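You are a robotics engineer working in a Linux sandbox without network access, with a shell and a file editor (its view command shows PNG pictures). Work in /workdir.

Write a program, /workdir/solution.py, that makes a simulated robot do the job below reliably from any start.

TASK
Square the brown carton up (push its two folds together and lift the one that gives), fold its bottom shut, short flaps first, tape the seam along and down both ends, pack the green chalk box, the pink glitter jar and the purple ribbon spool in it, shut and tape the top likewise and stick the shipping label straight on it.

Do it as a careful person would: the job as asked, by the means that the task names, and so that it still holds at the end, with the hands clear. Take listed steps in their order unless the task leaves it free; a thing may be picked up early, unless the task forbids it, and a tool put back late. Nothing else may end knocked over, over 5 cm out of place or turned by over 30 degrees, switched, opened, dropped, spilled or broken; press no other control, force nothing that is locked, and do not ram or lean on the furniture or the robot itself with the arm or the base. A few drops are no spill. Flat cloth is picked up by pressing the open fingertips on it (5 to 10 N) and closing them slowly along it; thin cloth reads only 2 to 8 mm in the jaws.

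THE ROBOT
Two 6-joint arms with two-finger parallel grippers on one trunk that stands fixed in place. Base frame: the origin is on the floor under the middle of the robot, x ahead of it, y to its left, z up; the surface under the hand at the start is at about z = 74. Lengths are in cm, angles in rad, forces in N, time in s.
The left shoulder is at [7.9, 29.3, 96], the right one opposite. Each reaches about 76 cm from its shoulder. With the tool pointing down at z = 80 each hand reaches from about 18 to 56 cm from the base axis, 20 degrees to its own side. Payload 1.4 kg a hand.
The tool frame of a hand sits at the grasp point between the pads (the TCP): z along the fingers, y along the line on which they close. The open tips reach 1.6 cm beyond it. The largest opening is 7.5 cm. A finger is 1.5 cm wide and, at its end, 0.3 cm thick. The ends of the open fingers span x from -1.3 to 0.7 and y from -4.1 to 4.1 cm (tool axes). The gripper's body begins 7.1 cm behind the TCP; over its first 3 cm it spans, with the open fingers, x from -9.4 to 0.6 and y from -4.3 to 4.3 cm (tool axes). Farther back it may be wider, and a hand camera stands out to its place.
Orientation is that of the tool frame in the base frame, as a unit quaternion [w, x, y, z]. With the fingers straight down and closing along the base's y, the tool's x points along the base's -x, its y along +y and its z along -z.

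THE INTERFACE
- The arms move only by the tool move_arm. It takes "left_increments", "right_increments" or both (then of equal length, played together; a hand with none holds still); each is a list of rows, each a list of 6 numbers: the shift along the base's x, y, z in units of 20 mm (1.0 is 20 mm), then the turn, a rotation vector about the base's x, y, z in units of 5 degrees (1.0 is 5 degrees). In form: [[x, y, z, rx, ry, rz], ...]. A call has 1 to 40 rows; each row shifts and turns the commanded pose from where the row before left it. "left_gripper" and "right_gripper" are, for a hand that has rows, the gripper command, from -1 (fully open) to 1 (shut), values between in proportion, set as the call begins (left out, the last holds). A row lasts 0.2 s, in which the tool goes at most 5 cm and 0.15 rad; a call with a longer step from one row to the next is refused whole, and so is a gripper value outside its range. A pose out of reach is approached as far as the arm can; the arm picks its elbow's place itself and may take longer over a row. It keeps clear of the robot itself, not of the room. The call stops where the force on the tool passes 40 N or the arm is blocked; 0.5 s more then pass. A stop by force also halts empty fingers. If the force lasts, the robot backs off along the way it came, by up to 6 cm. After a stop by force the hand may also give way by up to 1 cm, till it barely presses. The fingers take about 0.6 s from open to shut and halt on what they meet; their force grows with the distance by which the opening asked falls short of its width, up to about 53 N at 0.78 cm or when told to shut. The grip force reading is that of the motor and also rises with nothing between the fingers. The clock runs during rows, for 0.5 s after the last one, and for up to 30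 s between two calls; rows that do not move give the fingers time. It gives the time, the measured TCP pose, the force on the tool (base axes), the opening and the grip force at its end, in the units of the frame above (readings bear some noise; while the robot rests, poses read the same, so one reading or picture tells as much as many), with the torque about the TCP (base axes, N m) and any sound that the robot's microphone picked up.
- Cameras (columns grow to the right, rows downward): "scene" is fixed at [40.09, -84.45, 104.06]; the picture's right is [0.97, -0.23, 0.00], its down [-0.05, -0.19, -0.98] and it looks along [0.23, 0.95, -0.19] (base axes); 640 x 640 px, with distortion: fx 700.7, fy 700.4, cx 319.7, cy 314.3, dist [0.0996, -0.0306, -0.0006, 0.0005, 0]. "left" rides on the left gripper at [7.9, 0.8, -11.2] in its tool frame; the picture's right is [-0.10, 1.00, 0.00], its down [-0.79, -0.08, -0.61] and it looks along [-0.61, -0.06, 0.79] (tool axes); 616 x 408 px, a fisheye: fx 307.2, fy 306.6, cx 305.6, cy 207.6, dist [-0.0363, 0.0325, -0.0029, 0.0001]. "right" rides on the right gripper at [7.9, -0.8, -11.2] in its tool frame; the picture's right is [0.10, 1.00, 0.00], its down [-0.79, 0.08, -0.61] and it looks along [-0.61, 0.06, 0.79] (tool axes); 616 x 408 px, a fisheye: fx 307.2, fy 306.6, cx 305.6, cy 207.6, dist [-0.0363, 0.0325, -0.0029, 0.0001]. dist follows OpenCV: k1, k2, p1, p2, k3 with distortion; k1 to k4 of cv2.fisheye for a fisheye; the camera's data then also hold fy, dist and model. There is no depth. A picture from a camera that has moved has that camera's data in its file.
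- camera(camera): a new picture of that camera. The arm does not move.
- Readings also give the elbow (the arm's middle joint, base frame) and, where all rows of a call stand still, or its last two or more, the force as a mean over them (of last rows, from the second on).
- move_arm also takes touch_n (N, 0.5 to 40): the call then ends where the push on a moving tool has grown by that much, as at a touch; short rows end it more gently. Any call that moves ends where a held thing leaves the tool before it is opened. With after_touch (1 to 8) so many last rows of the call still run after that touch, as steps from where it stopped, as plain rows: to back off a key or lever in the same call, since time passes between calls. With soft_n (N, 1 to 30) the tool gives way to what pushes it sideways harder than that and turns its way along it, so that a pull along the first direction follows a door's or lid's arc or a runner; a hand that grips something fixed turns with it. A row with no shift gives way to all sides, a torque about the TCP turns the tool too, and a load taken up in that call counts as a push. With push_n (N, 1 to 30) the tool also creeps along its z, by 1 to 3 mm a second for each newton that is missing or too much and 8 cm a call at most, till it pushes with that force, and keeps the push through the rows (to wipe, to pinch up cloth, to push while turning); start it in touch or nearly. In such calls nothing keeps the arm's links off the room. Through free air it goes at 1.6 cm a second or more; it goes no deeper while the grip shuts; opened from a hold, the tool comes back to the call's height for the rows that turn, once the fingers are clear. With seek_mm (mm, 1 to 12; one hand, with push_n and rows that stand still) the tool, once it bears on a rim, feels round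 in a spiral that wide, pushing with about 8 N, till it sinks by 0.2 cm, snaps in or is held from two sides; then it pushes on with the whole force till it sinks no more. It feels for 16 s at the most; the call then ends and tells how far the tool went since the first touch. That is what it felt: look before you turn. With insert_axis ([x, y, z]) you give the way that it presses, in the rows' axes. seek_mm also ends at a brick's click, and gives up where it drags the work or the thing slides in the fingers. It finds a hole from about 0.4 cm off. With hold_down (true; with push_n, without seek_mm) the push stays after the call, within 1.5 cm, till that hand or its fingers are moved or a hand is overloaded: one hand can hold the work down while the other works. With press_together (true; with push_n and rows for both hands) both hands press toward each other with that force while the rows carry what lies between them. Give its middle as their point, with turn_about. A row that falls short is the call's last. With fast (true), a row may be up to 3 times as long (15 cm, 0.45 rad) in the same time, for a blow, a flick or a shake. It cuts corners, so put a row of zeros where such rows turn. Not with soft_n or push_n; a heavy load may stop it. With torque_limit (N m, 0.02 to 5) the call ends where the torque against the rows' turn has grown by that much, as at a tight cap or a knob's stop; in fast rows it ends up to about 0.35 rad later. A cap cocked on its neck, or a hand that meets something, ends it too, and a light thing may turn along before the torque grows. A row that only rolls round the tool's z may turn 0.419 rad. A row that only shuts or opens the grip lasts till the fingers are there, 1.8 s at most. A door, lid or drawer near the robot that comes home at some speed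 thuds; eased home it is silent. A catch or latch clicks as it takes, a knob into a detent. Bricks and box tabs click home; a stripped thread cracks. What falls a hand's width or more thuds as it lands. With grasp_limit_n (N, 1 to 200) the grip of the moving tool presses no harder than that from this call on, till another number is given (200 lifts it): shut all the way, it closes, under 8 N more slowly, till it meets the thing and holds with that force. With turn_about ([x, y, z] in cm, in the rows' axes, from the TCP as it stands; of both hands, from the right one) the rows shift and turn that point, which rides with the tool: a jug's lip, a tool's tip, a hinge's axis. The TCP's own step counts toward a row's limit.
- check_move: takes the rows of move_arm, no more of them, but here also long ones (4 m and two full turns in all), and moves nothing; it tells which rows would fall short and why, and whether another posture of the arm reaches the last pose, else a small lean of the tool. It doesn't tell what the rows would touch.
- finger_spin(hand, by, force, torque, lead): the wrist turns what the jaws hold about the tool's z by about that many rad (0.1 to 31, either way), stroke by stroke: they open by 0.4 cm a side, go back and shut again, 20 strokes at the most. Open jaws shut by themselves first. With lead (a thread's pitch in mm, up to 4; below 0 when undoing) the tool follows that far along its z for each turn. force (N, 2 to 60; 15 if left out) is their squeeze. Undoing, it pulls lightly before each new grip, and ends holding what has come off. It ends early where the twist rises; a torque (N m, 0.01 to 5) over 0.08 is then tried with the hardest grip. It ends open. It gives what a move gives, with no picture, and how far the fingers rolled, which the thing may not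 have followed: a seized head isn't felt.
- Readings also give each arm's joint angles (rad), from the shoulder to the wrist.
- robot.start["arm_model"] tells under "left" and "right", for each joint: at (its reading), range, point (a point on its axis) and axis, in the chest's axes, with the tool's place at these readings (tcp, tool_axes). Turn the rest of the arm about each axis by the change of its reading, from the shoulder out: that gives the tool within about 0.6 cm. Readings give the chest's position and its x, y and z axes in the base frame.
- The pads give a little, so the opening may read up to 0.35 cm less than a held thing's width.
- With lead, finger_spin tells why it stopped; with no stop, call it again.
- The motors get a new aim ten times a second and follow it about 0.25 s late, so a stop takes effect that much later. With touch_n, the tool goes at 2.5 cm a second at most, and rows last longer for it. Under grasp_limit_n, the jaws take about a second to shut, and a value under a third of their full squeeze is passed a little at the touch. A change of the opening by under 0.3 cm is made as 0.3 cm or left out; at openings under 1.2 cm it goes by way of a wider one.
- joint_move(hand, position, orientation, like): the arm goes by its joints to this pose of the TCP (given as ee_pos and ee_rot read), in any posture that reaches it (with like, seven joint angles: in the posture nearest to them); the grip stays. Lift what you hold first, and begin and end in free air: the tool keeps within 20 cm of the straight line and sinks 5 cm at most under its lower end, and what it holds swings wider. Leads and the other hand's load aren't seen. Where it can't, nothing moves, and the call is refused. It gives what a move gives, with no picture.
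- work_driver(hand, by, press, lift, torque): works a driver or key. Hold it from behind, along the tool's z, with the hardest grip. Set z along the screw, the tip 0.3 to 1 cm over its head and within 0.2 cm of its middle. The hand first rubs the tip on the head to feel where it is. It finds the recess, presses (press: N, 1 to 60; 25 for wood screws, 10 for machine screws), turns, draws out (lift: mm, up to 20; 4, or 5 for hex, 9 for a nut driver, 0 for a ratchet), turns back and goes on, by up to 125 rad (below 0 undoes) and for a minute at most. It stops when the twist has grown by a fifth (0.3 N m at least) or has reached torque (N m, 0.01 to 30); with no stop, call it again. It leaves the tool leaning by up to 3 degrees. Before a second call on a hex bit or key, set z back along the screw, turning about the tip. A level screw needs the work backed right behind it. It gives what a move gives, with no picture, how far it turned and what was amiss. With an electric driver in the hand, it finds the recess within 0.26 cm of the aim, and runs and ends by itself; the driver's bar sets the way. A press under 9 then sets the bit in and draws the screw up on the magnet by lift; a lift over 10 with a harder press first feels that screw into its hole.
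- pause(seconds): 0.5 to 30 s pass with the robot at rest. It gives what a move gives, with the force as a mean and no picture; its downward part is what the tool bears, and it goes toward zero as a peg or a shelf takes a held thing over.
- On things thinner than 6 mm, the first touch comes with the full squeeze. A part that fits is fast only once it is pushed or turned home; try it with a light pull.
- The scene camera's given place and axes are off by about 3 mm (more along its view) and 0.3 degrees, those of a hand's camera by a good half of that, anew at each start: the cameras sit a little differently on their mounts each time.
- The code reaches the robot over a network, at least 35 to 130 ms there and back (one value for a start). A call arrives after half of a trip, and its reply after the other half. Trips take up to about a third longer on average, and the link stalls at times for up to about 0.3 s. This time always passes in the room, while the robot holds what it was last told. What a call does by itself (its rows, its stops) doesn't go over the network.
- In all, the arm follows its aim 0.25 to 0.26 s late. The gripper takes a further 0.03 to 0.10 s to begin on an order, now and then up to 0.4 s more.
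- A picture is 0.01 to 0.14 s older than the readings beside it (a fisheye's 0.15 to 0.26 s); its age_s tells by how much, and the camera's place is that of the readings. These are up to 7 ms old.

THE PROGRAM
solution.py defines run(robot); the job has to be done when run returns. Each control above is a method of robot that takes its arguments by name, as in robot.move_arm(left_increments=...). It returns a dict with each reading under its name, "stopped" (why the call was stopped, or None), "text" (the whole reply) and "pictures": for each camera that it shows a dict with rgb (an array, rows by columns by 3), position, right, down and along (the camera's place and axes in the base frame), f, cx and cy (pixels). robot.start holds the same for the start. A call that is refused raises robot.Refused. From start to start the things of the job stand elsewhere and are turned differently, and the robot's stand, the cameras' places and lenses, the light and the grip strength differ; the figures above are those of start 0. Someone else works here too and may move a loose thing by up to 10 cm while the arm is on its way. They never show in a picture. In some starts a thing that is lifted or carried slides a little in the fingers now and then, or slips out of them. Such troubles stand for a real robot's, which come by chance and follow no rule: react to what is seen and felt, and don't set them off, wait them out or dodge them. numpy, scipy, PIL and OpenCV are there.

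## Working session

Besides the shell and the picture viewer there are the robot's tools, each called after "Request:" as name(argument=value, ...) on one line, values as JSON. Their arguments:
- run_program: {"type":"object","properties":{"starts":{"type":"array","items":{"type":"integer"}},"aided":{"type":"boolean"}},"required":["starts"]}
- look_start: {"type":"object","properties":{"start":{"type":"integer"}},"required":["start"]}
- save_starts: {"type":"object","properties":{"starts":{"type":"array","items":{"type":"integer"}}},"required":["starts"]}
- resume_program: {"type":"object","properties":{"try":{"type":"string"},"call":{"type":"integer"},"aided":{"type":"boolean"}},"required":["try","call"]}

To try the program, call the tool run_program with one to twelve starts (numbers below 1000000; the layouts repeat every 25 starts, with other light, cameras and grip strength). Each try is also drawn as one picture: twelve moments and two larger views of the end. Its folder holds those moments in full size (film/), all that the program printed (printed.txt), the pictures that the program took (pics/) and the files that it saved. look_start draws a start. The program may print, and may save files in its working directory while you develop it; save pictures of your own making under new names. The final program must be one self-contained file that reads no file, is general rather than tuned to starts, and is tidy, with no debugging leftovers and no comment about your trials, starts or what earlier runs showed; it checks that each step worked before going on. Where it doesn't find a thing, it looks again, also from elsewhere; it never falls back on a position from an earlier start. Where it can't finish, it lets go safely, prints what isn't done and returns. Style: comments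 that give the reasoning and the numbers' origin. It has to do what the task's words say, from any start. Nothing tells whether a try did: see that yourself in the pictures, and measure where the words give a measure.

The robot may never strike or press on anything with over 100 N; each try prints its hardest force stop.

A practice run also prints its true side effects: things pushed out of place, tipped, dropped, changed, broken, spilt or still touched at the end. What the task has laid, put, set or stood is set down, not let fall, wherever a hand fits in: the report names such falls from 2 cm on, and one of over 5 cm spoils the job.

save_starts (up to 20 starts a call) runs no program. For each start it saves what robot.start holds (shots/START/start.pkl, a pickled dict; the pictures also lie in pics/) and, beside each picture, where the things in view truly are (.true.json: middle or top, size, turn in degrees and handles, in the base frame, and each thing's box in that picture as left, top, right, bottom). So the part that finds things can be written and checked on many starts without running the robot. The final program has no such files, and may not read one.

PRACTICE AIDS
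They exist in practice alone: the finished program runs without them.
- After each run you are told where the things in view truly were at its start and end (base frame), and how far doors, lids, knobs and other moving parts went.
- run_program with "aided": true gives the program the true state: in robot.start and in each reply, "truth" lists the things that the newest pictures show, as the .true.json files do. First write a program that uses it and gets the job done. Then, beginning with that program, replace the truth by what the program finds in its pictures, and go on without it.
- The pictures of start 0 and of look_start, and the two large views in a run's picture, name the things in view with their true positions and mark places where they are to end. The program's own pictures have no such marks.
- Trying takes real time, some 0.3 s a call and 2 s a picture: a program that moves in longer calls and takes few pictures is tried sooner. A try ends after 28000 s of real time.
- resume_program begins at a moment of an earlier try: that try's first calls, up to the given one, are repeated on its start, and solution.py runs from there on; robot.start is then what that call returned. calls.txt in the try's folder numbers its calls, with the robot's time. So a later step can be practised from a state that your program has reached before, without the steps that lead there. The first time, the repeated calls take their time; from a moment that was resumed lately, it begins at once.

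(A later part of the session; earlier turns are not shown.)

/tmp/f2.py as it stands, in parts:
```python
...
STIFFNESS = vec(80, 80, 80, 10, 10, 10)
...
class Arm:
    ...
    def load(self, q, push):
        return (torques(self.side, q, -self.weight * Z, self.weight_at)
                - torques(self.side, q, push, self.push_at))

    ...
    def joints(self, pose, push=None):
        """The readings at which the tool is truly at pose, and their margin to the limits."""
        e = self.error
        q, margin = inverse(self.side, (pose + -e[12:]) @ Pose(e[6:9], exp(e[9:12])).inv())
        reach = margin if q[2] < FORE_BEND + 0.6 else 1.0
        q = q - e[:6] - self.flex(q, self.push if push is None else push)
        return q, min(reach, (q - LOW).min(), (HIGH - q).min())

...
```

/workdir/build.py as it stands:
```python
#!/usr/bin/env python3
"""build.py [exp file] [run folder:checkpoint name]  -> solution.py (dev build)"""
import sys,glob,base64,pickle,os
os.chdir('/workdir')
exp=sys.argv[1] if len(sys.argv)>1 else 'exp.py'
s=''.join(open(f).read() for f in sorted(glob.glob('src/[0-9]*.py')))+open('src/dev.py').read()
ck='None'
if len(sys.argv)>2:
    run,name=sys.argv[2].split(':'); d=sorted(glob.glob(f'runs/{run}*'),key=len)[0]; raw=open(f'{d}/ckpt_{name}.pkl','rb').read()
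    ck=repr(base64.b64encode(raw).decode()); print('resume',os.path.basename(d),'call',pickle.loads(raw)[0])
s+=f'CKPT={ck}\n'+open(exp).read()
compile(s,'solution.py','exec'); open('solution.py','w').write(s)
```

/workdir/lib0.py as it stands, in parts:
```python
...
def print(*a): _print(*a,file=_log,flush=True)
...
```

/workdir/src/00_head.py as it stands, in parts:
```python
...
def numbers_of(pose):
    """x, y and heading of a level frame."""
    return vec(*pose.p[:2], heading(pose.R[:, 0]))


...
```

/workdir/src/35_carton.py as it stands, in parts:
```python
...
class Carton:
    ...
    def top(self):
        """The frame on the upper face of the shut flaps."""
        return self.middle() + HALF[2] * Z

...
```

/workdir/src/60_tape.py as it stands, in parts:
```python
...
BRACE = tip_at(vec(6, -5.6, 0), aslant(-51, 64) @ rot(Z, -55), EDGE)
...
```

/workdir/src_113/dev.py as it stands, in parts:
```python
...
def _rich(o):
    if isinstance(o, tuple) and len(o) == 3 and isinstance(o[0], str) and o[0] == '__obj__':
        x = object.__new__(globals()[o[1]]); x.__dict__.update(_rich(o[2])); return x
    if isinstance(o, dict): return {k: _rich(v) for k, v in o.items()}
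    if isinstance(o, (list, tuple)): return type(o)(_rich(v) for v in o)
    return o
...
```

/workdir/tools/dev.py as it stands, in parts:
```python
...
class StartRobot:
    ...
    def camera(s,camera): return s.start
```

View /workdir/view/a.png

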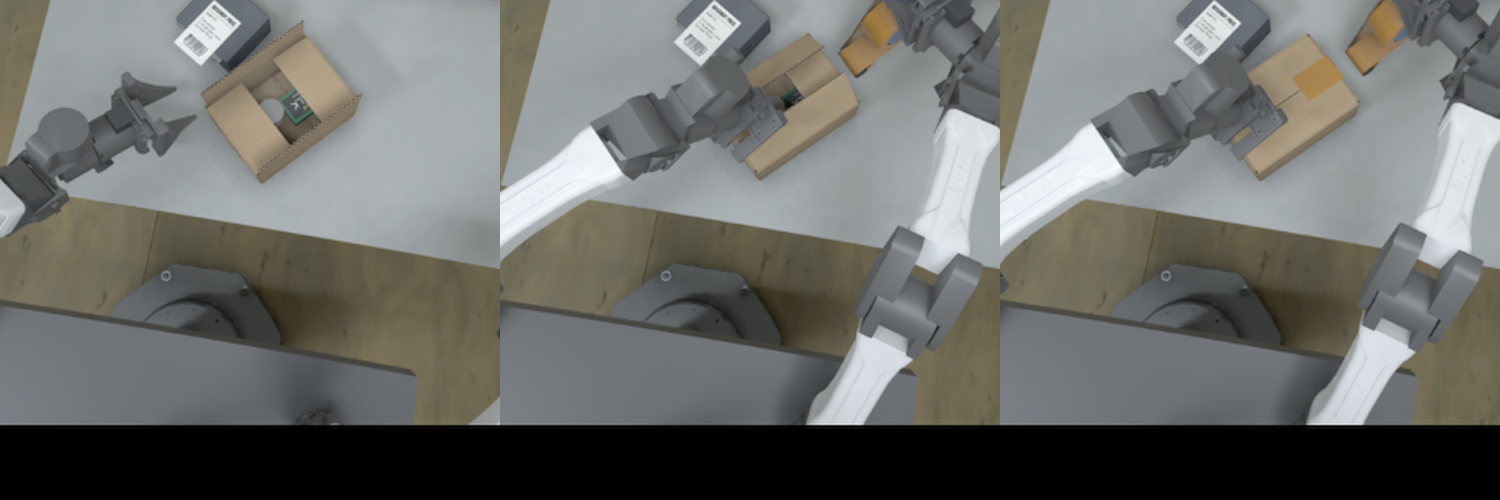

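```bash
cd /workdir; awk '$2>1195 && $2<1275 {printf "%s:%s%s ", $1,$2,($4=="camera"?"c":"")}' runs/114_start211/calls.txt; echo; grep -n -A42 "down [0-9][0-9] l" runs/115_start211/log.txt | tail -43 | cut -c1-130 | head -24; head -c 600 runs/114_start211/printed.txt
```

```text
588:1195.5 589:1197.5 590:1206.1 591:1206.2c 592:1213.1 593:1213.2c 594:1215.2 595:1216.6 596:1219.5 597:1221.3 598:1222.3 599:1223.3 600:1225.1 601:1226.9 602:1227.9 603:1228.8 604:1229.6 605:1230.4 606:1231.5 607:1232.9 608:1234.9 609:1236.3 610:1237.8 611:1240.4 612:1241.7 613:1242.8 614:1243.8 615:1245.2 616:1246.7 617:1247.9 618:1249.2 619:1250.5 620:1251.7 621:1259.0 622:1260.2 623:1261.3 624:1262.3 625:1264.3 626:1265.1 627:1266.6 628:1268.4 629:1274.4 
304:#634 down 30 l tip 46.7 -13.2 84.9 lag -0.2 -0.7 0.0 (-1 0 0) F (2 -3 15) g 3.95
305-  #634  box 51.1 -16.7 79.2 yaw 137 z (0 0 10) wall 89.2 B -,90,90,- T 90,90,90,90
306-#635 -12.4 -4.1 -10.0 0.0 0.0 at -12.3 0.3 -5.3 box 0.1 0.2  B -,90,90,- T 
307-    gun centre off -0.6 0.1 0.4 yaw 117.0 tilt 93
308-#639 -11.5 -4.1 -10.0 0.0 0.0 at -11.2 0.3 -4.1 box 0.1 0.2  B -,90,90,- T 
309-#640 -11.5 -4.1 -10.0 5.0 0.0 at -11.3 0.3 -4.2 box 0.1 0.2 rip B -,90,90,- T 
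310-#641 -11.5 -1.4 -10.0 5.0 0.0 at -11.3 0.3 -1.4 box 0.1 0.2 rip B -,90,90,- T 
311-#642 -11.5 -0.8 -10.0 2.8 0.0 at -11.1 0.2 -1.0 box 0.1 0.2  B -,90,90,- T 
312-#643 -11.5 -0.4 -10.0 2.8 0.0 at -11.1 0.3 -0.7 box 0.1 0.2  B -,90,90,- T 
313-#644 -11.5 0.0 -10.0 2.8 0.0 at -10.5 0.4 0.2 box 0.1 0.2 rip B -,90,90,- T 
314-#645 -11.5 0.4 -10.0 2.8 0.0 at -9.9 0.4 0.7 box 0.1 0.2  B -,90,90,- T 
315-#646 -11.1 0.8 -10.0 2.8 0.0 at -7.6 0.4 0.9 box 0.1 0.2  B -,90,90,- T 
316-  ERR 647 left [-0.011, 0.089, 0.069, 0.135] roll
317-#647 -7.2 1.2 -10.0 0.3 5.5 at -6.1 0.7 1.0 box 0.1 0.2 rip B -,90,90,- T 
318-  ERR 648 left [-0.011, 0.089, 0.069, 0.135] roll
319-#648 -4.0 1.2 -10.0 0.3 5.5 at -3.4 0.6 1.1 box 0.1 0.2 rip B -,90,90,- T 
320-#654 2.0 1.2 20.0 0.3 5.5 at 2.3 0.6 1.0 box 0.1 0.2 rip, rip, rip, rip B -,90,90,- T 
321-#655 8.5 1.2 55.0 0.3 5.5 at 8.1 0.7 0.9 box 0.1 0.2 rip, rip, rip B -,90,90,- T 
322-#656 9.2 1.2 55.0 0.3 4.5 at 8.8 0.7 0.9 box 0.1 0.2 rip B -,90,90,- T 
323-#657 9.7 1.2 55.0 0.3 4.5 at 9.3 0.7 0.9 box 0.1 0.2  B -,90,90,- T 
324-#658 10.2 1.2 55.0 0.3 4.5 at 10.7 0.6 0.3 box 0.1 0.2  B -,90,90,- T 
325-#659 10.7 1.2 55.0 0.3 4.5 at 11.5 2.1 -2.7 box 0.1 0.2  B -,90,90,- T 
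326-  ERR 660 left [-0.003, 0.098, 0.013, 0.147] roll
327-#660 11.5 -1.5 55.0 -3.0 0.5 at 11.3 1.3 -2.6 box 0.1 0.2  B -,90,90,- T 
Could not turn it over: stopped in row 13 (left hand): the arm was blocked (hand on something outside); the commanded pose is now the measured one
Could not tape its top: stopped in row 3 (left hand): the force on the tool passed its limit at 40 N (the readings are from after the stop); the commanded pose is now the measured one
Could not tape its top: stopped in row 2 (left hand): the force on the tool passed its limit at 40 N (the readings are from after the stop); the commanded pose is now the measured one
Could not tape its top: stopped in row 3 (left hand): the force on the tool passed it
```

```bash
cd /workdir; cat > exp.py <<'EOF'
def experiment(robot):
    print({k:v for k,v in robot.start.items() if k not in ('pictures','text','truth','arm_model')})
    for t in robot.start.get('truth',[]): print(t['name'],t['centre'],t.get('yaw'))
    for c in ('scene','right','left'): r=robot.camera(camera=c)
EOF
./build.py
```

```text
(no output)
```

Request:
resume_program(try="114_start211", call=612, aided=true)

```text
start 211: the program ran to its end; ended at 1242 s after 0 calls; force stops 0; side effects: prize carton front top is still touched; prize tape gun is still touched; picture: runs/116_start211/film.png
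truly, at the start (base frame, cm): brown carton middle [51.3, -29.6, 74.2], turned -106.0 degrees; green chalk box middle [47.2, 1.6, 75.2], turned 97.0 degrees; brown carton inside top [47.0, -28.4, 81.3], turned -106.0 degrees; pink glitter jar middle [37.7, -6.1, 75.8], turned -144.0 degrees; purple ribbon spool middle [56.2, 16.0, 75.4], turned -109.0 degrees; shipping label middle [63.7, -2.5, 81.5], turned -122.0 degrees; brown carton left bottom flap middle [44.2, -24.4, 74.8], turned to 0.0 degrees (shut 90.0, open 0.0); brown carton front bottom flap middle [43.0, -27.2, 74.2], turned to 0.0 degrees (shut 90.0, open 0.0); brown carton back bottom flap middle [39.1, -40.6, 75.1], turned to 0.0 degrees (shut 90.0, open 0.0); brown carton left wall middle [52.2, -26.7, 74.8], turned to 2.0 degrees (shut 90.0, open 0.0); brown carton right bottom flap middle [38.7, -43.6, 74.4], turned to -0.0 degrees (shut 90.0, open 0.0); brown carton back wall middle [47.4, -43.0, 75.1], turned to 178.0 degrees (shut 90.0, open 0.0); brown carton left top flap middle [60.1, -29.0, 74.8], turned to 0.0 degrees (shut 90.0, open 0.0); brown carton front top flap middle [59.6, -32.0, 74.2], turned to 0.0 degrees (shut 90.0, open 0.0); brown carton back top flap middle [55.7, -45.4, 75.1], turned to 0.0 degrees (shut 90.0, open 0.0); label feeder middle [66.5, -4.3, 77.7], turned -122.0 degrees
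truly, at the end (base frame, cm): brown carton middle [58.4, -12.2, 79.2], turned -46.0 degrees; green chalk box middle [56.6, -21.0, 75.9], turned 134.0 degrees; brown carton inside top [53.3, -17.3, 74.8], turned -46.0 degrees; pink glitter jar middle [53.0, -15.1, 76.4], turned -148.0 degrees; shipping label middle [63.7, -2.5, 81.5], turned -122.0 degrees; brown carton left top flap middle [48.7, -12.6, 83.9], turned to 90.0 degrees (shut 90.0, open 0.0); blue tape gun middle [60.6, -25.8, 98.8], turned 119.0 degrees; brown carton left wall middle [46.1, -10.1, 79.2], turned to 89.4 degrees (shut 90.0, open 0.0); brown carton front top flap middle [55.8, -14.7, 84.3], turned to 89.9 degrees (shut 90.0, open 0.0); brown carton left bottom flap middle [48.7, -12.6, 74.5], turned to 89.7 degrees (shut 90.0, open 0.0); brown carton back top flap middle [50.8, -19.9, 84.3], turned to 90.3 degrees (shut 90.0, open 0.0); brown carton front bottom flap middle [55.8, -14.7, 74.2], turned to 90.0 degrees (shut 90.0, open 0.0); brown carton right top flap middle [57.9, -22.1, 83.9], turned to 90.0 degrees (shut 90.0, open 0.0); brown carton back wall middle [48.2, -22.4, 79.2], turned to 90.6 degrees (shut 90.0, open 0.0); brown carton back bottom flap middle [50.8, -19.9, 74.2], turned to 90.0 degrees (shut 90.0, open 0.0); label feeder middle [66.5, -4.3, 77.7], turned -122.0 degrees
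truly, parts that move: brown carton left bottom flap turns from 90 (shut) to 0 (open) degrees: 0 at the start, 0 to 146.9 on the way, 89.7 at the end; brown carton front bottom flap turns from 90 (shut) to 0 (open) degrees: 0 at the start, -1.4 to 90.3 on the way, 90 at the end; brown carton back bottom flap turns from 90 (shut) to 0 (open) degrees: 0 at the start, -18.5 to 90.3 on the way, 90 at the end; brown carton left wall turns from 90 (shut) to 0 (open) degrees: 2 at the start, 2 to 134.8 on the way, 89.4 at the end; brown carton right bottom flap turns from 90 (shut) to 0 (open) degrees: -0 at the start, -0 to 139.1 on the way, 89.7 at the end; brown carton back wall turns from 90 (shut) to 0 (open) degrees: 178 at the start, 45.2 to 178 on the way, 90.6 at the end; brown carton left top flap turns from 90 (shut) to 0 (open) degrees: 0 at the start, 0 to 146.8 on the way, 90 at the end; brown carton front top flap turns from 90 (shut) to 0 (open) degrees: 0 at the start, -0.2 to 90 on the way, 89.9 at the end
{'stopped': None, 'clock': 1241.7, 'left_ee_pos': [53.47, -8.61, 90.75], 'left_ee_rot': [0.177, 0.331, 0.746, -0.551], 'left_wrist_force': [-0.7, 0.9, 3.8], 'left_ft_torque': [-0.12, 0.13, -0.07], 'left_finger_gap': 0.0, 'left_grasp_force': 32.8, 'left_joint angles': [0.435, 1.312, 0.0, 0.429, 0.656, 0.466, 0.072], 'left_elbow': [31.01, 18.41, 102.71], 'right_ee_pos': [59.53, -25.08, 103.66], 'right_ee_rot': [0.596, -0.253, 0.708, 0.282], 'right_wrist_force': [3.2, 0.1, 0.5], 'right_ft_torque': [0.15, 0.15, 0.03], 'right_finger_gap': 2.18, 'right_grasp_force': 59.8, 'right_joint angles': [-0.155, 0.394, 0.0, 1.763, -0.367, 0.642, -0.08], 'right_elbow': [17.99, -31.92, 120.4], "left joints allow a turn about the tool's z of": [2.094, 0.0], 'chest position':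 [-0.03, -0.0, 96.0], 'chest axes': [[1.0, 0.0, 0.0], [0.0, 1.0, 0.0], [0.0, 0.0, 1.0]], 'stops so far': 1}
brown carton [58.4, -12.2, 79.2] -46.0
green chalk box [56.6, -21.0, 75.9] 134.0
```

```bash
cd /workdir; cat > exp.py <<'EOF'
def experiment(robot):
    print({k:v for k,v in robot.start.items() if k.startswith(('left','stop'))})
    for c in ('scene',): r=robot.camera(camera=c)
EOF
./build.py; cat > /tmp/c2.py <<'EOF'
exec(open('/workdir/tools/dev.py').read())
np.set_printoptions(precision=2,suppress=True,linewidth=200)
for d in sorted(glob.glob('/workdir/runs/11[035]_*')):
    if not os.path.exists(d+'/ckpt_9.pkl'): continue
    n,o=pickle.load(open(d+'/ckpt_9.pkl','rb')); job,off,ever=_rich(o); rig=job.rig; c=job.carton
    q,m=rig.arms['left'].joints(c.top()@BRACE,-9.5*Z); cmd=q-rig.arms['left'].load(q,-9.5*Z)/STIFFNESS
    print(d[-8:],numbers_of(job.works[1]),numbers_of(c.place),q,'m %.2f'%m)
EOF
python3 /tmp/c2.py
```

```text
start154 [ 51.  -14.5 137. ] [ 50.62 -14.64 133.8 ] [0.41 1.14 0.88 0.59 0.55 0.02] m 0.51
start158 [ 50.  -14.5 137. ] [ 50.53 -13.4  148.81] [0.41 0.87 1.51 0.02 0.71 0.36] m 0.68
start162 [ 50.  -14.5 137. ] [ 49.58 -15.08 133.31] [ 0.43  1.13  0.91  0.55  0.51 -0.  ] m 0.48
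start163 [ 51.  -14.5 137. ] [ 51.17 -15.11 136.58] [0.44 1.13 0.92 0.42 0.6  0.08] m 0.56
start164 [ 50.  -14.5 134. ] [ 49.8  -14.67 132.24] [ 0.44  1.18  0.8   0.62  0.54 -0.07] m 0.21
start169 [ 51.  -14.5 137. ] [ 50.45 -14.81 136.1 ] [0.45 1.07 1.03 0.4  0.58 0.11] m 0.55
start172 [ 50.  -14.5 137. ] [ 49.27 -14.02 135.06] [0.41 1.06 1.08 0.45 0.55 0.09] m 0.51
start175 [ 51.  -14.5 137. ] [ 51.07 -15.39 136.89] [0.46 1.09 0.99 0.38 0.59 0.06] m 0.55
start177 [ 51.  -14.5 137. ] [ 50.65 -14.47 137.22] [0.44 1.06 1.06 0.35 0.61 0.05] m 0.58
start178 [ 50.  -14.5 137. ] [ 49.13 -13.96 134.37] [0.38 1.08 1.03 0.58 0.56 0.02] m 0.53
start180 [ 51.  -17.5 137. ] [ 49.95 -18.01 136.76] [0.47 1.13 0.96 0.41 0.62 0.14] m 0.59
start181 [ 50.  -14.5 137. ] [ 49.4  -14.39 142.07] [0.43 0.91 1.38 0.13 0.68 0.23] m 0.64
start182 [ 50.  -14.5 137. ] [ 48.11 -14.92 136.05] [0.44 1.   1.2  0.29 0.59 0.11] m 0.56
start183 [ 50.  -14.5 137. ] [ 49.74 -13.68 135.06] [ 0.38  1.09  1.02  0.59  0.55 -0.01] m 0.51
start184 [ 50.  -14.5 137. ] [ 49.7  -14.29 135.18] [ 0.42  1.08  1.02  0.47  0.59 -0.  ] m 0.55
start188 [ 51. -16. 137.] [ 50.77 -15.6  134.83] [0.43 1.14 0.88 0.48 0.58 0.03] m 0.54
start193 [ 50.  -17.5 137. ] [ 50.23 -17.7  137.9 ] [0.47 1.06 1.06 0.26 0.58 0.22] m 0.55
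start196 [ 51. -16. 137.] [ 50.44 -17.24 133.33] [0.48 1.25 0.68 0.6  0.6  0.07] m 0.13
start198 [ 50.  -14.5 137. ] [ 49.05 -14.34 133.08] [ 0.41  1.11  0.95  0.57  0.51 -0.03] m 0.47
start211 [ 52. -16. 137.] [ 51.22 -16.63 135.97] [0.45 1.18 0.8  0.48 0.59 0.12] m 0.21
```

Request:
resume_program(try="114_start211", call=614)

```text
start 211: the program ran to its end; ended at 1244 s after 1 calls; force stops 1, the hardest at 40 N; side effects: prize tape gun is still touched; picture: runs/117_start211/film.png
truly, at the start (base frame, cm): brown carton middle [51.3, -29.6, 74.2], turned -106.0 degrees; green chalk box middle [47.2, 1.6, 75.2], turned 97.0 degrees; brown carton inside top [47.0, -28.4, 81.3], turned -106.0 degrees; pink glitter jar middle [37.7, -6.1, 75.8], turned -144.0 degrees; purple ribbon spool middle [56.2, 16.0, 75.4], turned -109.0 degrees; shipping label middle [63.7, -2.5, 81.5], turned -122.0 degrees; brown carton left bottom flap middle [44.2, -24.4, 74.8], turned to 0.0 degrees (shut 90.0, open 0.0); brown carton front bottom flap middle [43.0, -27.2, 74.2], turned to 0.0 degrees (shut 90.0, open 0.0); brown carton back bottom flap middle [39.1, -40.6, 75.1], turned to 0.0 degrees (shut 90.0, open 0.0); brown carton left wall middle [52.2, -26.7, 74.8], turned to 2.0 degrees (shut 90.0, open 0.0); brown carton right bottom flap middle [38.7, -43.6, 74.4], turned to -0.0 degrees (shut 90.0, open 0.0); brown carton back wall middle [47.4, -43.0, 75.1], turned to 178.0 degrees (shut 90.0, open 0.0); brown carton left top flap middle [60.1, -29.0, 74.8], turned to 0.0 degrees (shut 90.0, open 0.0); brown carton front top flap middle [59.6, -32.0, 74.2], turned to 0.0 degrees (shut 90.0, open 0.0); brown carton back top flap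 middle [55.7, -45.4, 75.1], turned to 0.0 degrees (shut 90.0, open 0.0); label feeder middle [66.5, -4.3, 77.7], turned -122.0 degrees
truly, at the end (base frame, cm): brown carton middle [58.4, -12.2, 79.2], turned -46.0 degrees; shipping label middle [63.7, -2.5, 81.5], turned -122.0 degrees; blue tape gun middle [60.4, -25.7, 98.7], turned 122.0 degrees; brown carton left top flap middle [48.7, -12.6, 83.9], turned to 90.0 degrees (shut 90.0, open 0.0); brown carton front top flap middle [55.8, -14.7, 84.3], turned to 89.9 degrees (shut 90.0, open 0.0); brown carton left wall middle [46.1, -10.1, 79.2], turned to 89.4 degrees (shut 90.0, open 0.0); brown carton back top flap middle [50.8, -19.9, 84.3], turned to 90.3 degrees (shut 90.0, open 0.0); brown carton right top flap middle [57.9, -22.1, 83.9], turned to 90.0 degrees (shut 90.0, open 0.0); brown carton back wall middle [48.2, -22.4, 79.2], turned to 90.6 degrees (shut 90.0, open 0.0); label feeder middle [66.5, -4.3, 77.7], turned -122.0 degrees; brown carton right wall middle [60.4, -24.6, 79.2], turned to 89.4 degrees (shut 90.0, open 0.0); leaflet middle [90.2, -37.3, 87.3], turned -88.0 degrees
truly, parts that move: brown carton left bottom flap turns from 90 (shut) to 0 (open) degrees: 0 at the start, 0 to 0 on the way, 0 at the end; brown carton front bottom flap turns from 90 (shut) to 0 (open) degrees: 0 at the start, 0 to 0 on the way, 0 at the end; brown carton back bottom flap turns from 90 (shut) to 0 (open) degrees: 0 at the start, 0 to 0 on the way, 0 at the end; brown carton left wall turns from 90 (shut) to 0 (open) degrees: 2 at the start, 2 to 89.4 on the way, 89.4 at the end; brown carton right bottom flap turns from 90 (shut) to 0 (open) degrees: -0 at the start, -0 to -0 on the way,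 -0 at the end; brown carton back wall turns from 90 (shut) to 0 (open) degrees: 178 at the start, 90.6 to 178 on the way, 90.6 at the end; brown carton left top flap turns from 90 (shut) to 0 (open) degrees: 0 at the start, 0 to 90 on the way, 90 at the end; brown carton front top flap turns from 90 (shut) to 0 (open) degrees: 0 at the start, 0 to 89.9 on the way, 89.9 at the end
{'stopped': None, 'left_ee_pos': [52.16, -8.06, 87.5], 'left_ee_rot': [0.127, 0.305, 0.763, -0.555], 'left_wrist_force': [8.5, -2.5, -1.3], 'left_ft_torque': [-0.02, 0.14, -0.03], 'left_finger_gap': 0.0, 'left_grasp_force': 0.0, 'left_joint angles': [0.435, 1.344, 0.0, 0.478, 0.686, 0.452, 0.079], 'left_elbow': [31.11, 18.31, 102.01], "left joints allow a turn about the tool's z of": [2.094, -1.92], 'stops so far': '2, the hardest at 40 N'}
```

```bash
cd /workdir; ls; wc -l src/*; cat src/30_calib.py
```

```text
build.py
exp.py
final.py
final_114.py
lib0.py
old
pics
runs
shots
solution.py
src
src_113
start0
tools
view
   144 src/00_head.py
   299 src/10_arm.py
   185 src/15_room.py
   139 src/20_view.py
   132 src/22_fit.py
   102 src/25_shapes.py
   142 src/28_look.py
   129 src/30_calib.py
   124 src/35_carton.py
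   173 src/38_square.py
   161 src/40_box.py
   156 src/50_flaps.py
   221 src/60_tape.py
   114 src/70_pack.py
   144 src/75_label.py
   200 src/80_plan.py
   213 src/90_main.py
   145 src/dev.py
  2923 total


# ---------------------------------------------------------------- the flat carton
# Frame: origin on the table under its middle, x from the raised fold (where the long wall
# lies on top) to the low fold, y along the folds. Sizes are fitted to its outline in pictures.

def flat_outline(slots):
    """Edges of the flat carton's upper face, which slopes from 1.25 cm to 0.76 at the low fold."""
    segments = [((-17, -4.5, 1.25), (-17, 4.5, 1.25), -X), ((17, -4.2, 0.76), (17, 4.2, 0.76), X)]
    for g in (1, -1):
        segments += [((-16.2, 12.12 * g, 1.25), (2.2, 12.12 * g, 1.25), g * Y),
                     ((3.8, 11.8 * g, 1.23), (16.1, 11.8 * g, 0.79), g * Y),
                     ((-16.67, 5.6 * g, 1.25), (-16.67, 11.6 * g, 1.25), -X),
                     ((16.62, 5.4 * g, 0.77), (16.62, 11.3 * g, 0.77), X)]
        if slots:
            segments += [((2.65, 5.8 * g, 1.25), (2.65, 11.2 * g, 1.25), X),
                         ((3.28, 5.8 * g, 1.24), (3.28, 11.2 * g, 1.24), -X)]
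    return sample_edges(segments)


def match_flat(view, carton):
    """Finds the flat carton's outline in one picture, letting the camera move freely about the
    tool. Returns model points, their pixels and the edges' normals, or None."""
    channel, first = view.brown(), view.pose
    pivot, move = first(vec(0, 0, 13)), np.zeros(6)

    def moved(m):
        return first.turned(exp(m[3:]), pivot) + m[:3]

    for reach in (35, 20, 10, 4, 2.5, 2):
        points, outward, along = flat_outline(reach < 5)
        view.pose = moved(move)
        pixels, normals, ok = view.edges(channel, carton(points), outward @ carton.R.T, along @ carton.R.T, reach, 12)
        view.pose = first
        if ok.sum() < 40:
            return None
        points, pixels, normals = points[ok], pixels[ok], normals[ok]

        def misses(m):
            off = ((view.project(carton(points), moved(m)) - pixels) * normals).sum(1)
            return np.r_[off, m[:3] * 0.3, m[3:] * 3]

        move = least_squares(misses, move, loss="cauchy", f_scale=max(0.5, reach / 5), max_nfev=12).x
    close = np.abs(misses(move)[:-6]) < 1.0
    return (points[close], pixels[close], normals[close]) if close.sum() > 90 else None


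def calibrate(rig, carton, matches):
    """Fits both arms' errors and the carton's place to all pictures of it at once. Returns
    whether that worked."""
    # How far each unknown is expected to be off: joint zeros, hand mount, the arm's foot;
    # then the fixed camera (3 mm and 0.3 degrees by its data sheet).
    arm_spread = np.r_[np.radians([1, 1.5, 1.5, 3, 2, 2]), [0.3] * 3, np.radians([0.5] * 3), [0.25] * 3]
    spread = np.r_[arm_spread, arm_spread, [0.3] * 3, np.radians([0.3] * 3)]

    def misses(u):
        e, place, out = u[:36] * spread, flat(*u[36:]), [u[:36] * 2.5]
        for view, (points, pixels, normals) in matches:
            if view.arm is None:
                pose = view.pose @ Pose(e[30:33], exp(e[33:]))
            else:
                pose = view.placed(e[:15] if view.arm.side == "left" else e[15:30])
            out.append(((view.project(place(points), pose) - pixels) * normals).sum(1) * 0.5)
        return np.concatenate(out)

    u = least_squares(misses, np.r_[np.zeros(36), numbers_of(carton)], max_nfev=10).x
    note("calibration", len(matches), 2 * np.median(np.abs(misses(u)[36:])), u[36:])  # DEV
    if 2 * np.median(np.abs(misses(u)[36:])) > 0.7:  # pixels; a sound fit leaves about 0.45
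        return False
    for side, error in zip(SIDES, (u[:30] * spread[:30]).reshape(2, 15)):
        arm = rig.arms[side]
        q = arm.joints(arm.aim)[0]
        arm.error = error
        arm.aim = arm.true_pose(q, arm.flex(q, arm.push))
    rig.scene_error = Pose(u[30:33] * spread[30:33], exp(u[33:36] * spread[33:]))
    put(rig, "flat carton", flat(*u[36:]))
    return True


def survey(rig):
    """Calibrates both arms on the flat carton, and finds everything in the same pictures."""
    rig.room, rig.scene_error = dict(UNKNOWN), Pose()
    views = [rig.look(side) for side in SIDES]
    rig.play({side: rig.swing(side, PARK[side]) for side in SIDES})
    for _ in range(3):
        views.append(rig.look("scene"))
        if not recognise(rig, views, "flat carton"):
            find(rig, "flat carton", "right")
        carton = rig.things["flat carton"]
        for side in ("right", "left"):
            # Eight postures with the joints set as differently as can be, visited nearest first.
            options = vantages(rig, side, carton.p, (30, 38, 46), (10, 30, 50), ("unseen", "flat carton"))
            spread, chosen = vec(2, 1, 1, 1, 1, 0.6), options[:1]
            for _ in range(min(8, len(options)) - 1):
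                chosen.append(max(options, key=lambda a: min(np.linalg.norm((a[0] - b[0]) * spread) for b in chosen)))
            while chosen:
                nearest = np.argmin([np.abs(q - rig.arms[side].read).max() for q, _, _ in chosen])
                views.append(look_from(rig, side, chosen.pop(nearest)[2]))
            park(rig, side)
        views.append(rig.look("scene"))
        if calibrated(rig, carton, views):
            break
        views = []
    else:
        raise Trouble("the arms could not be calibrated")
    take_stock(rig, views)
    dump_views('survey.pkl', views, carton=carton, truth=rig.robot.ever)  # DEV


def calibrated(rig, carton, views):
    """Whether all views agree after calibration; they don't if the carton was moved."""
    # Only the slots between the flaps tell its two ends apart.
    options = [(turned, [(view, match) for view in views if (match := match_flat(view, turned))])
               for turned in (carton, carton @ Pose(R=rot(Z, 180)))]
    carton, matches = max(options, key=lambda option: sum(len(match[0]) for _, match in option[1]))
    if len(matches) < 0.7 * len(views) or not calibrate(rig, carton, matches):
        return False
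    for view in views:
        view.pose = view.placed(view.arm.error) if view.arm else view.pose @ rig.scene_error
    return True


def take_stock(rig, views):
    rig.things["table"] = search_table(views)
    for name in ("leaflet", "feeder", "gun", "chalk box", "ribbon spool", "glitter jar"):
        if not recognise(rig, views, name):
            find(rig, name, "left")
    for name in UNKNOWN:
        del rig.room[name]
```

```bash
cd /workdir; cat src/90_main.py; cat tools/sub.py; cat final.py
```

```text
# ---------------------------------------------------------------- the job
# Each step looks at what is there and does what is still missing, so it can be taken again.

class Job:
    def __init__(self, rig):
        self.rig, self.carton = rig, None

    def look_round(self):
        survey(self.rig)

    def make_room(self):
        rig = self.rig
        self.works, working = zip(*(choose_work(rig, sealed) for sealed in (False, True)))
        self.packing, packing = choose_packing(rig, self.works)
        self.swept = np.vstack([*working, packing])
        self.squaring, squaring = choose_squaring(rig, self.works[0], self.swept)
        everything = np.vstack([self.swept, squaring, dots(rig.room["flat carton"])])
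        # The nearest things first: they may bar the way to the others.
        for name in sorted(ITEMS, key=lambda name: np.hypot(*(rig.things[name].p[:2] - (6, 30)))):
            clear_item(rig, name, everything, self.packing, 2)
        # The gun is turned on the table for the working grip; at once if it is in the way anyhow.
        grip = carry_grip(rig, rig.things["gun"])
        self.stage, _ = choose("lay the gun", gun_places(rig, self.swept, (grip, WORK_GRIP)))
        if to_block(squaring, *rig.room["gun"]) < 1.5:
            both = [option for option in gun_places(rig, everything, (grip, WORK_GRIP)) if option[0] > 0.85]
            grips = [other for other in CARRY_GRIPS if other is grip
                     or min(rig.margin("right", place @ other) for place in (rig.things["gun"], self.stage)) > 0.15]
            aside, _ = choose("lay the gun aside",
                              both or [option for grip in grips for option in gun_places(rig, everything, [grip])])
            self.stage = aside if both else self.stage
            move_gun(rig, aside)

    def square(self):
        rig = self.rig
        if "flat carton" in rig.room:
            for _ in range(8):
                now = measure_flat(rig)
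                least = 0.1 if alike(now, self.squaring, 0.8, 3) else 0.4  # sliding gets it no nearer than that
                if alike(now, self.squaring, 2.2, 7) and judge(rig, *squaring_needs(now))[0] > least:
                    break
                drag_flat(rig, self.squaring)
            else:
                raise Trouble("the flat carton does not slide into place")
            self.carton = square_up(rig)
        see_carton(rig, self.carton)

    def stand(self):
        rig, carton = self.rig, self.carton
        if carton.lying:
            # All the way from the work place to the packing place is clear.
            stand_up(rig, carton, [self.works[0].toward(self.packing, t) for t in (0, 0.33, 0.67, 1)])
            see_carton(rig, carton)
        if carton.lying:
            raise Trouble("the carton still lies")

    def bring(self, place, cm, degrees):
        """Carries the open carton to place; each try may leave it a little more off."""
        for slack in (1, 1, 1.3, 1.6, 2):
            if alike(self.carton.place, place, slack * cm, slack * degrees):
                return
            carry_carton(self.rig, self.carton, place)
            see_carton(self.rig, self.carton)
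        raise Trouble("the carton does not come to stand where it should")

    def align(self):
        """With its long flaps bent the carton cannot be carried, but pushed back to its heading."""
        for _ in range(3):
            turn = heading(self.carton.place.R.T @ self.works[self.carton.sealed].R[:, 0])
            if abs(turn) < 8:
                return
            nudge(self.rig, self.carton, np.clip(turn, -20, 20))
            see_carton(self.rig, self.carton)

    def fold(self):
        rig, carton = self.rig, self.carton
        for _ in range(7):
            if carton.flaps[2:].max() < 20:
                self.bring(self.works[carton.sealed], 1.8, 4)
            else:
                self.align()
            if carton.flaps[:2].min() < 60:
                fold_short(rig, carton)
            elif carton.flaps[2:].min() < 30:  # the open fingers reach over the edge of one that leans so far
                crease_long(rig, carton, -1 if carton.flaps[3] < 30 else 1)
            else:
                return
            see_carton(rig, carton)
        raise Trouble("the flaps do not stay folded")

    def tape(self):
        rig, carton = self.rig, self.carton
        self.fold()  # a failed try may have bent a flap back
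        park(rig, "left")
        move_gun(rig, self.stage)
        take_gun(rig, lambda gun: WORK_GRIP)
        tape_seam(rig, carton)
        lay_gun(rig, self.stage)
        views = see_carton(rig, carton)
        dump_views(f'tape{int(carton.sealed)}.pkl', views, carton=carton)  # DEV
        if carton.flaps[2:].min() < 70:
            raise Trouble("the tape does not hold the flaps")
        check_tape(views, carton)
        carton.flaps[:], carton.taped = 90, True

    def turn_over(self):
        rig, carton = self.rig, self.carton
        halfway = self.works[0] @ Pose(-3 * Y)  # it lies 3 cm beyond the work place, so as to end there
        for _ in range(5):
            if carton.sealed and not carton.lying:
                return
            if carton.lying and not alike(carton.place, halfway, 5, 15):  # both hands cannot get at it there
                self.stand()
            else:
                if not carton.lying:
                    self.align()
                quarter_turn(rig, carton, self.works[0] if carton.lying else halfway)
                see_carton(rig, carton)
        raise Trouble("the carton does not turn over")

    def pack(self):
        rig, carton = self.rig, self.carton
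        for name in ITEMS:
            # A thing that has slipped from the fingers over the carton's opening is in it, too.
            if name in rig.room and (np.abs(carton.place.inv()(rig.things[name].p))[:2] > HALF[:2] - 2).any():
                self.bring(self.packing, 2.5, 8)
                if handiest(rig, "left", name, rig.things[name], MOVING_LEANS)[0] < 0.6:  # the carton bars the way
                    self.bring(self.works[1], 2.5, 8)
                    clear_item(rig, name, self.swept, self.packing, 2)
                    self.bring(self.packing, 2.5, 8)
                clear_item(rig, name, dots(rig.room["carton"]), carton.place, 3)
                pack_item(rig, name, carton)
                see_carton(rig, carton)
            rig.room.pop(name, None)

    def label(self):
        rig, carton = self.rig, self.carton
        if not carton.labelled:
            if not rig.arms["left"].holds:
                self.align()
                take_label(rig, carton)
            lay_label(rig, carton)
        press_label(rig, carton)

    def tidy(self):
        rig = self.rig
        park(rig, "left")
        if "gun" in rig.homes:
            home = dots(block_at("gun", rig.homes["gun"]))
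            if any(to_block(home, *block) < 0 for name, block in rig.room.items() if "carton" in name):
                raise Trouble("the carton is in the gun's place")
            move_gun(rig, rig.homes["gun"])
        park(rig, "right")

    def let_go(self):
        """After trouble: frees the hands, puts back what they carry and takes them out of the way."""
        rig = self.rig
        back_off(rig)
        for side, arm in rig.arms.items():
            name = arm.holds and arm.holds[0]
            if name == "gun" and abs(rig.gap(side) - HANDLE) < 0.4:
                lay_gun(rig, rig.things[name])
            elif name in ITEMS and holding(rig, side, name):
                set_down(rig, side, rig.things[name])
            elif name and name != "label":
                # It has slipped out, and is looked for from under the hand on.
                fallen = rig.where(side) @ arm.holds[1].inv()
                put(rig, name, flat(*numbers_of(fallen)))
                arm.empty()
        for side in SIDES:
            park(rig, side)


STEPS = [("find the things", Job.look_round), ("make room", Job.make_room), ("square the carton", Job.square),
         ("stand it up", Job.stand), ("fold its bottom", Job.fold), ("tape its bottom", Job.tape),
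         ("turn it over", Job.turn_over), ("pack it", Job.pack), ("fold its top", Job.fold), ("tape its top", Job.tape),
         ("stick the label on", Job.label), ("put the gun back", Job.tidy)]


def take_step(job, what, step):
    """Tries a step up to four times, letting go and looking at the carton anew after each failure."""
    # A fit or a choice that has nothing to go on raises one of the last three.
    troubles = Trouble, job.rig.robot.Refused, ValueError, LookupError, cv2.error
    for attempt in range(4):
        try:
            if attempt and job.carton:
                see_carton(job.rig, job.carton)
            step(job)
            step_note(job, what)  # DEV
            return True
        except troubles as trouble:
            print(f"Could not {what}: {trouble}")
            trouble_note(trouble)  # DEV
        for _ in range(3):
            with suppress(*troubles):
                job.let_go()
                break
    return False


def work(job, steps):
    """Takes the steps till one fails; the last, which tidies up, in any case."""
    *steps, last = steps
    while steps and take_step(job, *steps[0]):
        del steps[0]
    if not take_step(job, *last):
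        steps.append(last)
    print("Not done: " + ", ".join(what for what, _ in steps) if steps else "The carton is packed, taped and labelled.")


def run(robot):
    work(Job(Rig(robot)), STEPS)
def sub(f,a,b,n=1):
    f='/workdir/src/'+f if not f.startswith('/') else f
    s=open(f).read(); assert s.count(a)>=1,(f,a); open(f,'w').write(s.replace(a,b) if n==0 else s.replace(a,b,n))
def between(f,a,b,new):
    f='/workdir/src/'+f if not f.startswith('/') else f
    s=open(f).read(); i=s.index(a); j=s.index(b,i+1) if b else len(s); open(f,'w').write(s[:i]+new+s[j:])
#!/usr/bin/env python3
"""final.py [out] -> the final solution.py: src/ without the development lines; lints it."""
import ast,glob,os,sys,builtins,re
os.chdir('/workdir')
s=''.join(l for f in sorted(glob.glob('src/[0-9]*.py')) for l in open(f) if not l.rstrip().endswith('# DEV'))
tree=ast.parse(s); out=sys.argv[1] if len(sys.argv)>1 else 'solution.py'; open(out,'w').write(s)
loads={n.id for n in ast.walk(tree) if isinstance(n,ast.Name) and isinstance(n.ctx,ast.Load)}
attrs={n.attr for n in ast.walk(tree) if isinstance(n,ast.Attribute) and isinstance(n.ctx,ast.Load)}
stores={n.id for n in ast.walk(tree) if isinstance(n,ast.Name) and not isinstance(n.ctx,ast.Load)}
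defs={n.name for n in ast.walk(tree) if isinstance(n,(ast.FunctionDef,ast.ClassDef))}
args={n.arg for n in ast.walk(tree) if isinstance(n,ast.arg)}|{n.name for n in ast.walk(tree) if isinstance(n,ast.ExceptHandler)}
imps={(a.asname or a.name) for n in ast.walk(tree) if isinstance(n,(ast.Import,ast.ImportFrom)) for a in n.names}
print('undefined',loads-stores-defs-args-imps-set(dir(builtins)))
print('unused',(defs|imps|stores)-loads-attrs-{'_','run'}-{d for d in defs if d.startswith('__')})
print('attrs never read',{n.attr for n in ast.walk(tree) if isinstance(n,ast.Attribute) and isinstance(n.ctx,ast.Store)}-attrs)
for f in ast.walk(tree):
    if isinstance(f,ast.FunctionDef):
        l={n.id for n in ast.walk(f) if isinstance(n,ast.Name) and isinstance(n.ctx,ast.Load)}
        u=({n.id for n in ast.walk(f) if isinstance(n,ast.Name) and isinstance(n.ctx,ast.Store)}|{a.arg for a in f.args.args})-l-{'_','self'}
        if u: print('  unused in',f.name,u)
L=s.splitlines(); print(len(L),'lines;',sum(len(l)>120 for l in L),'over 120')
```

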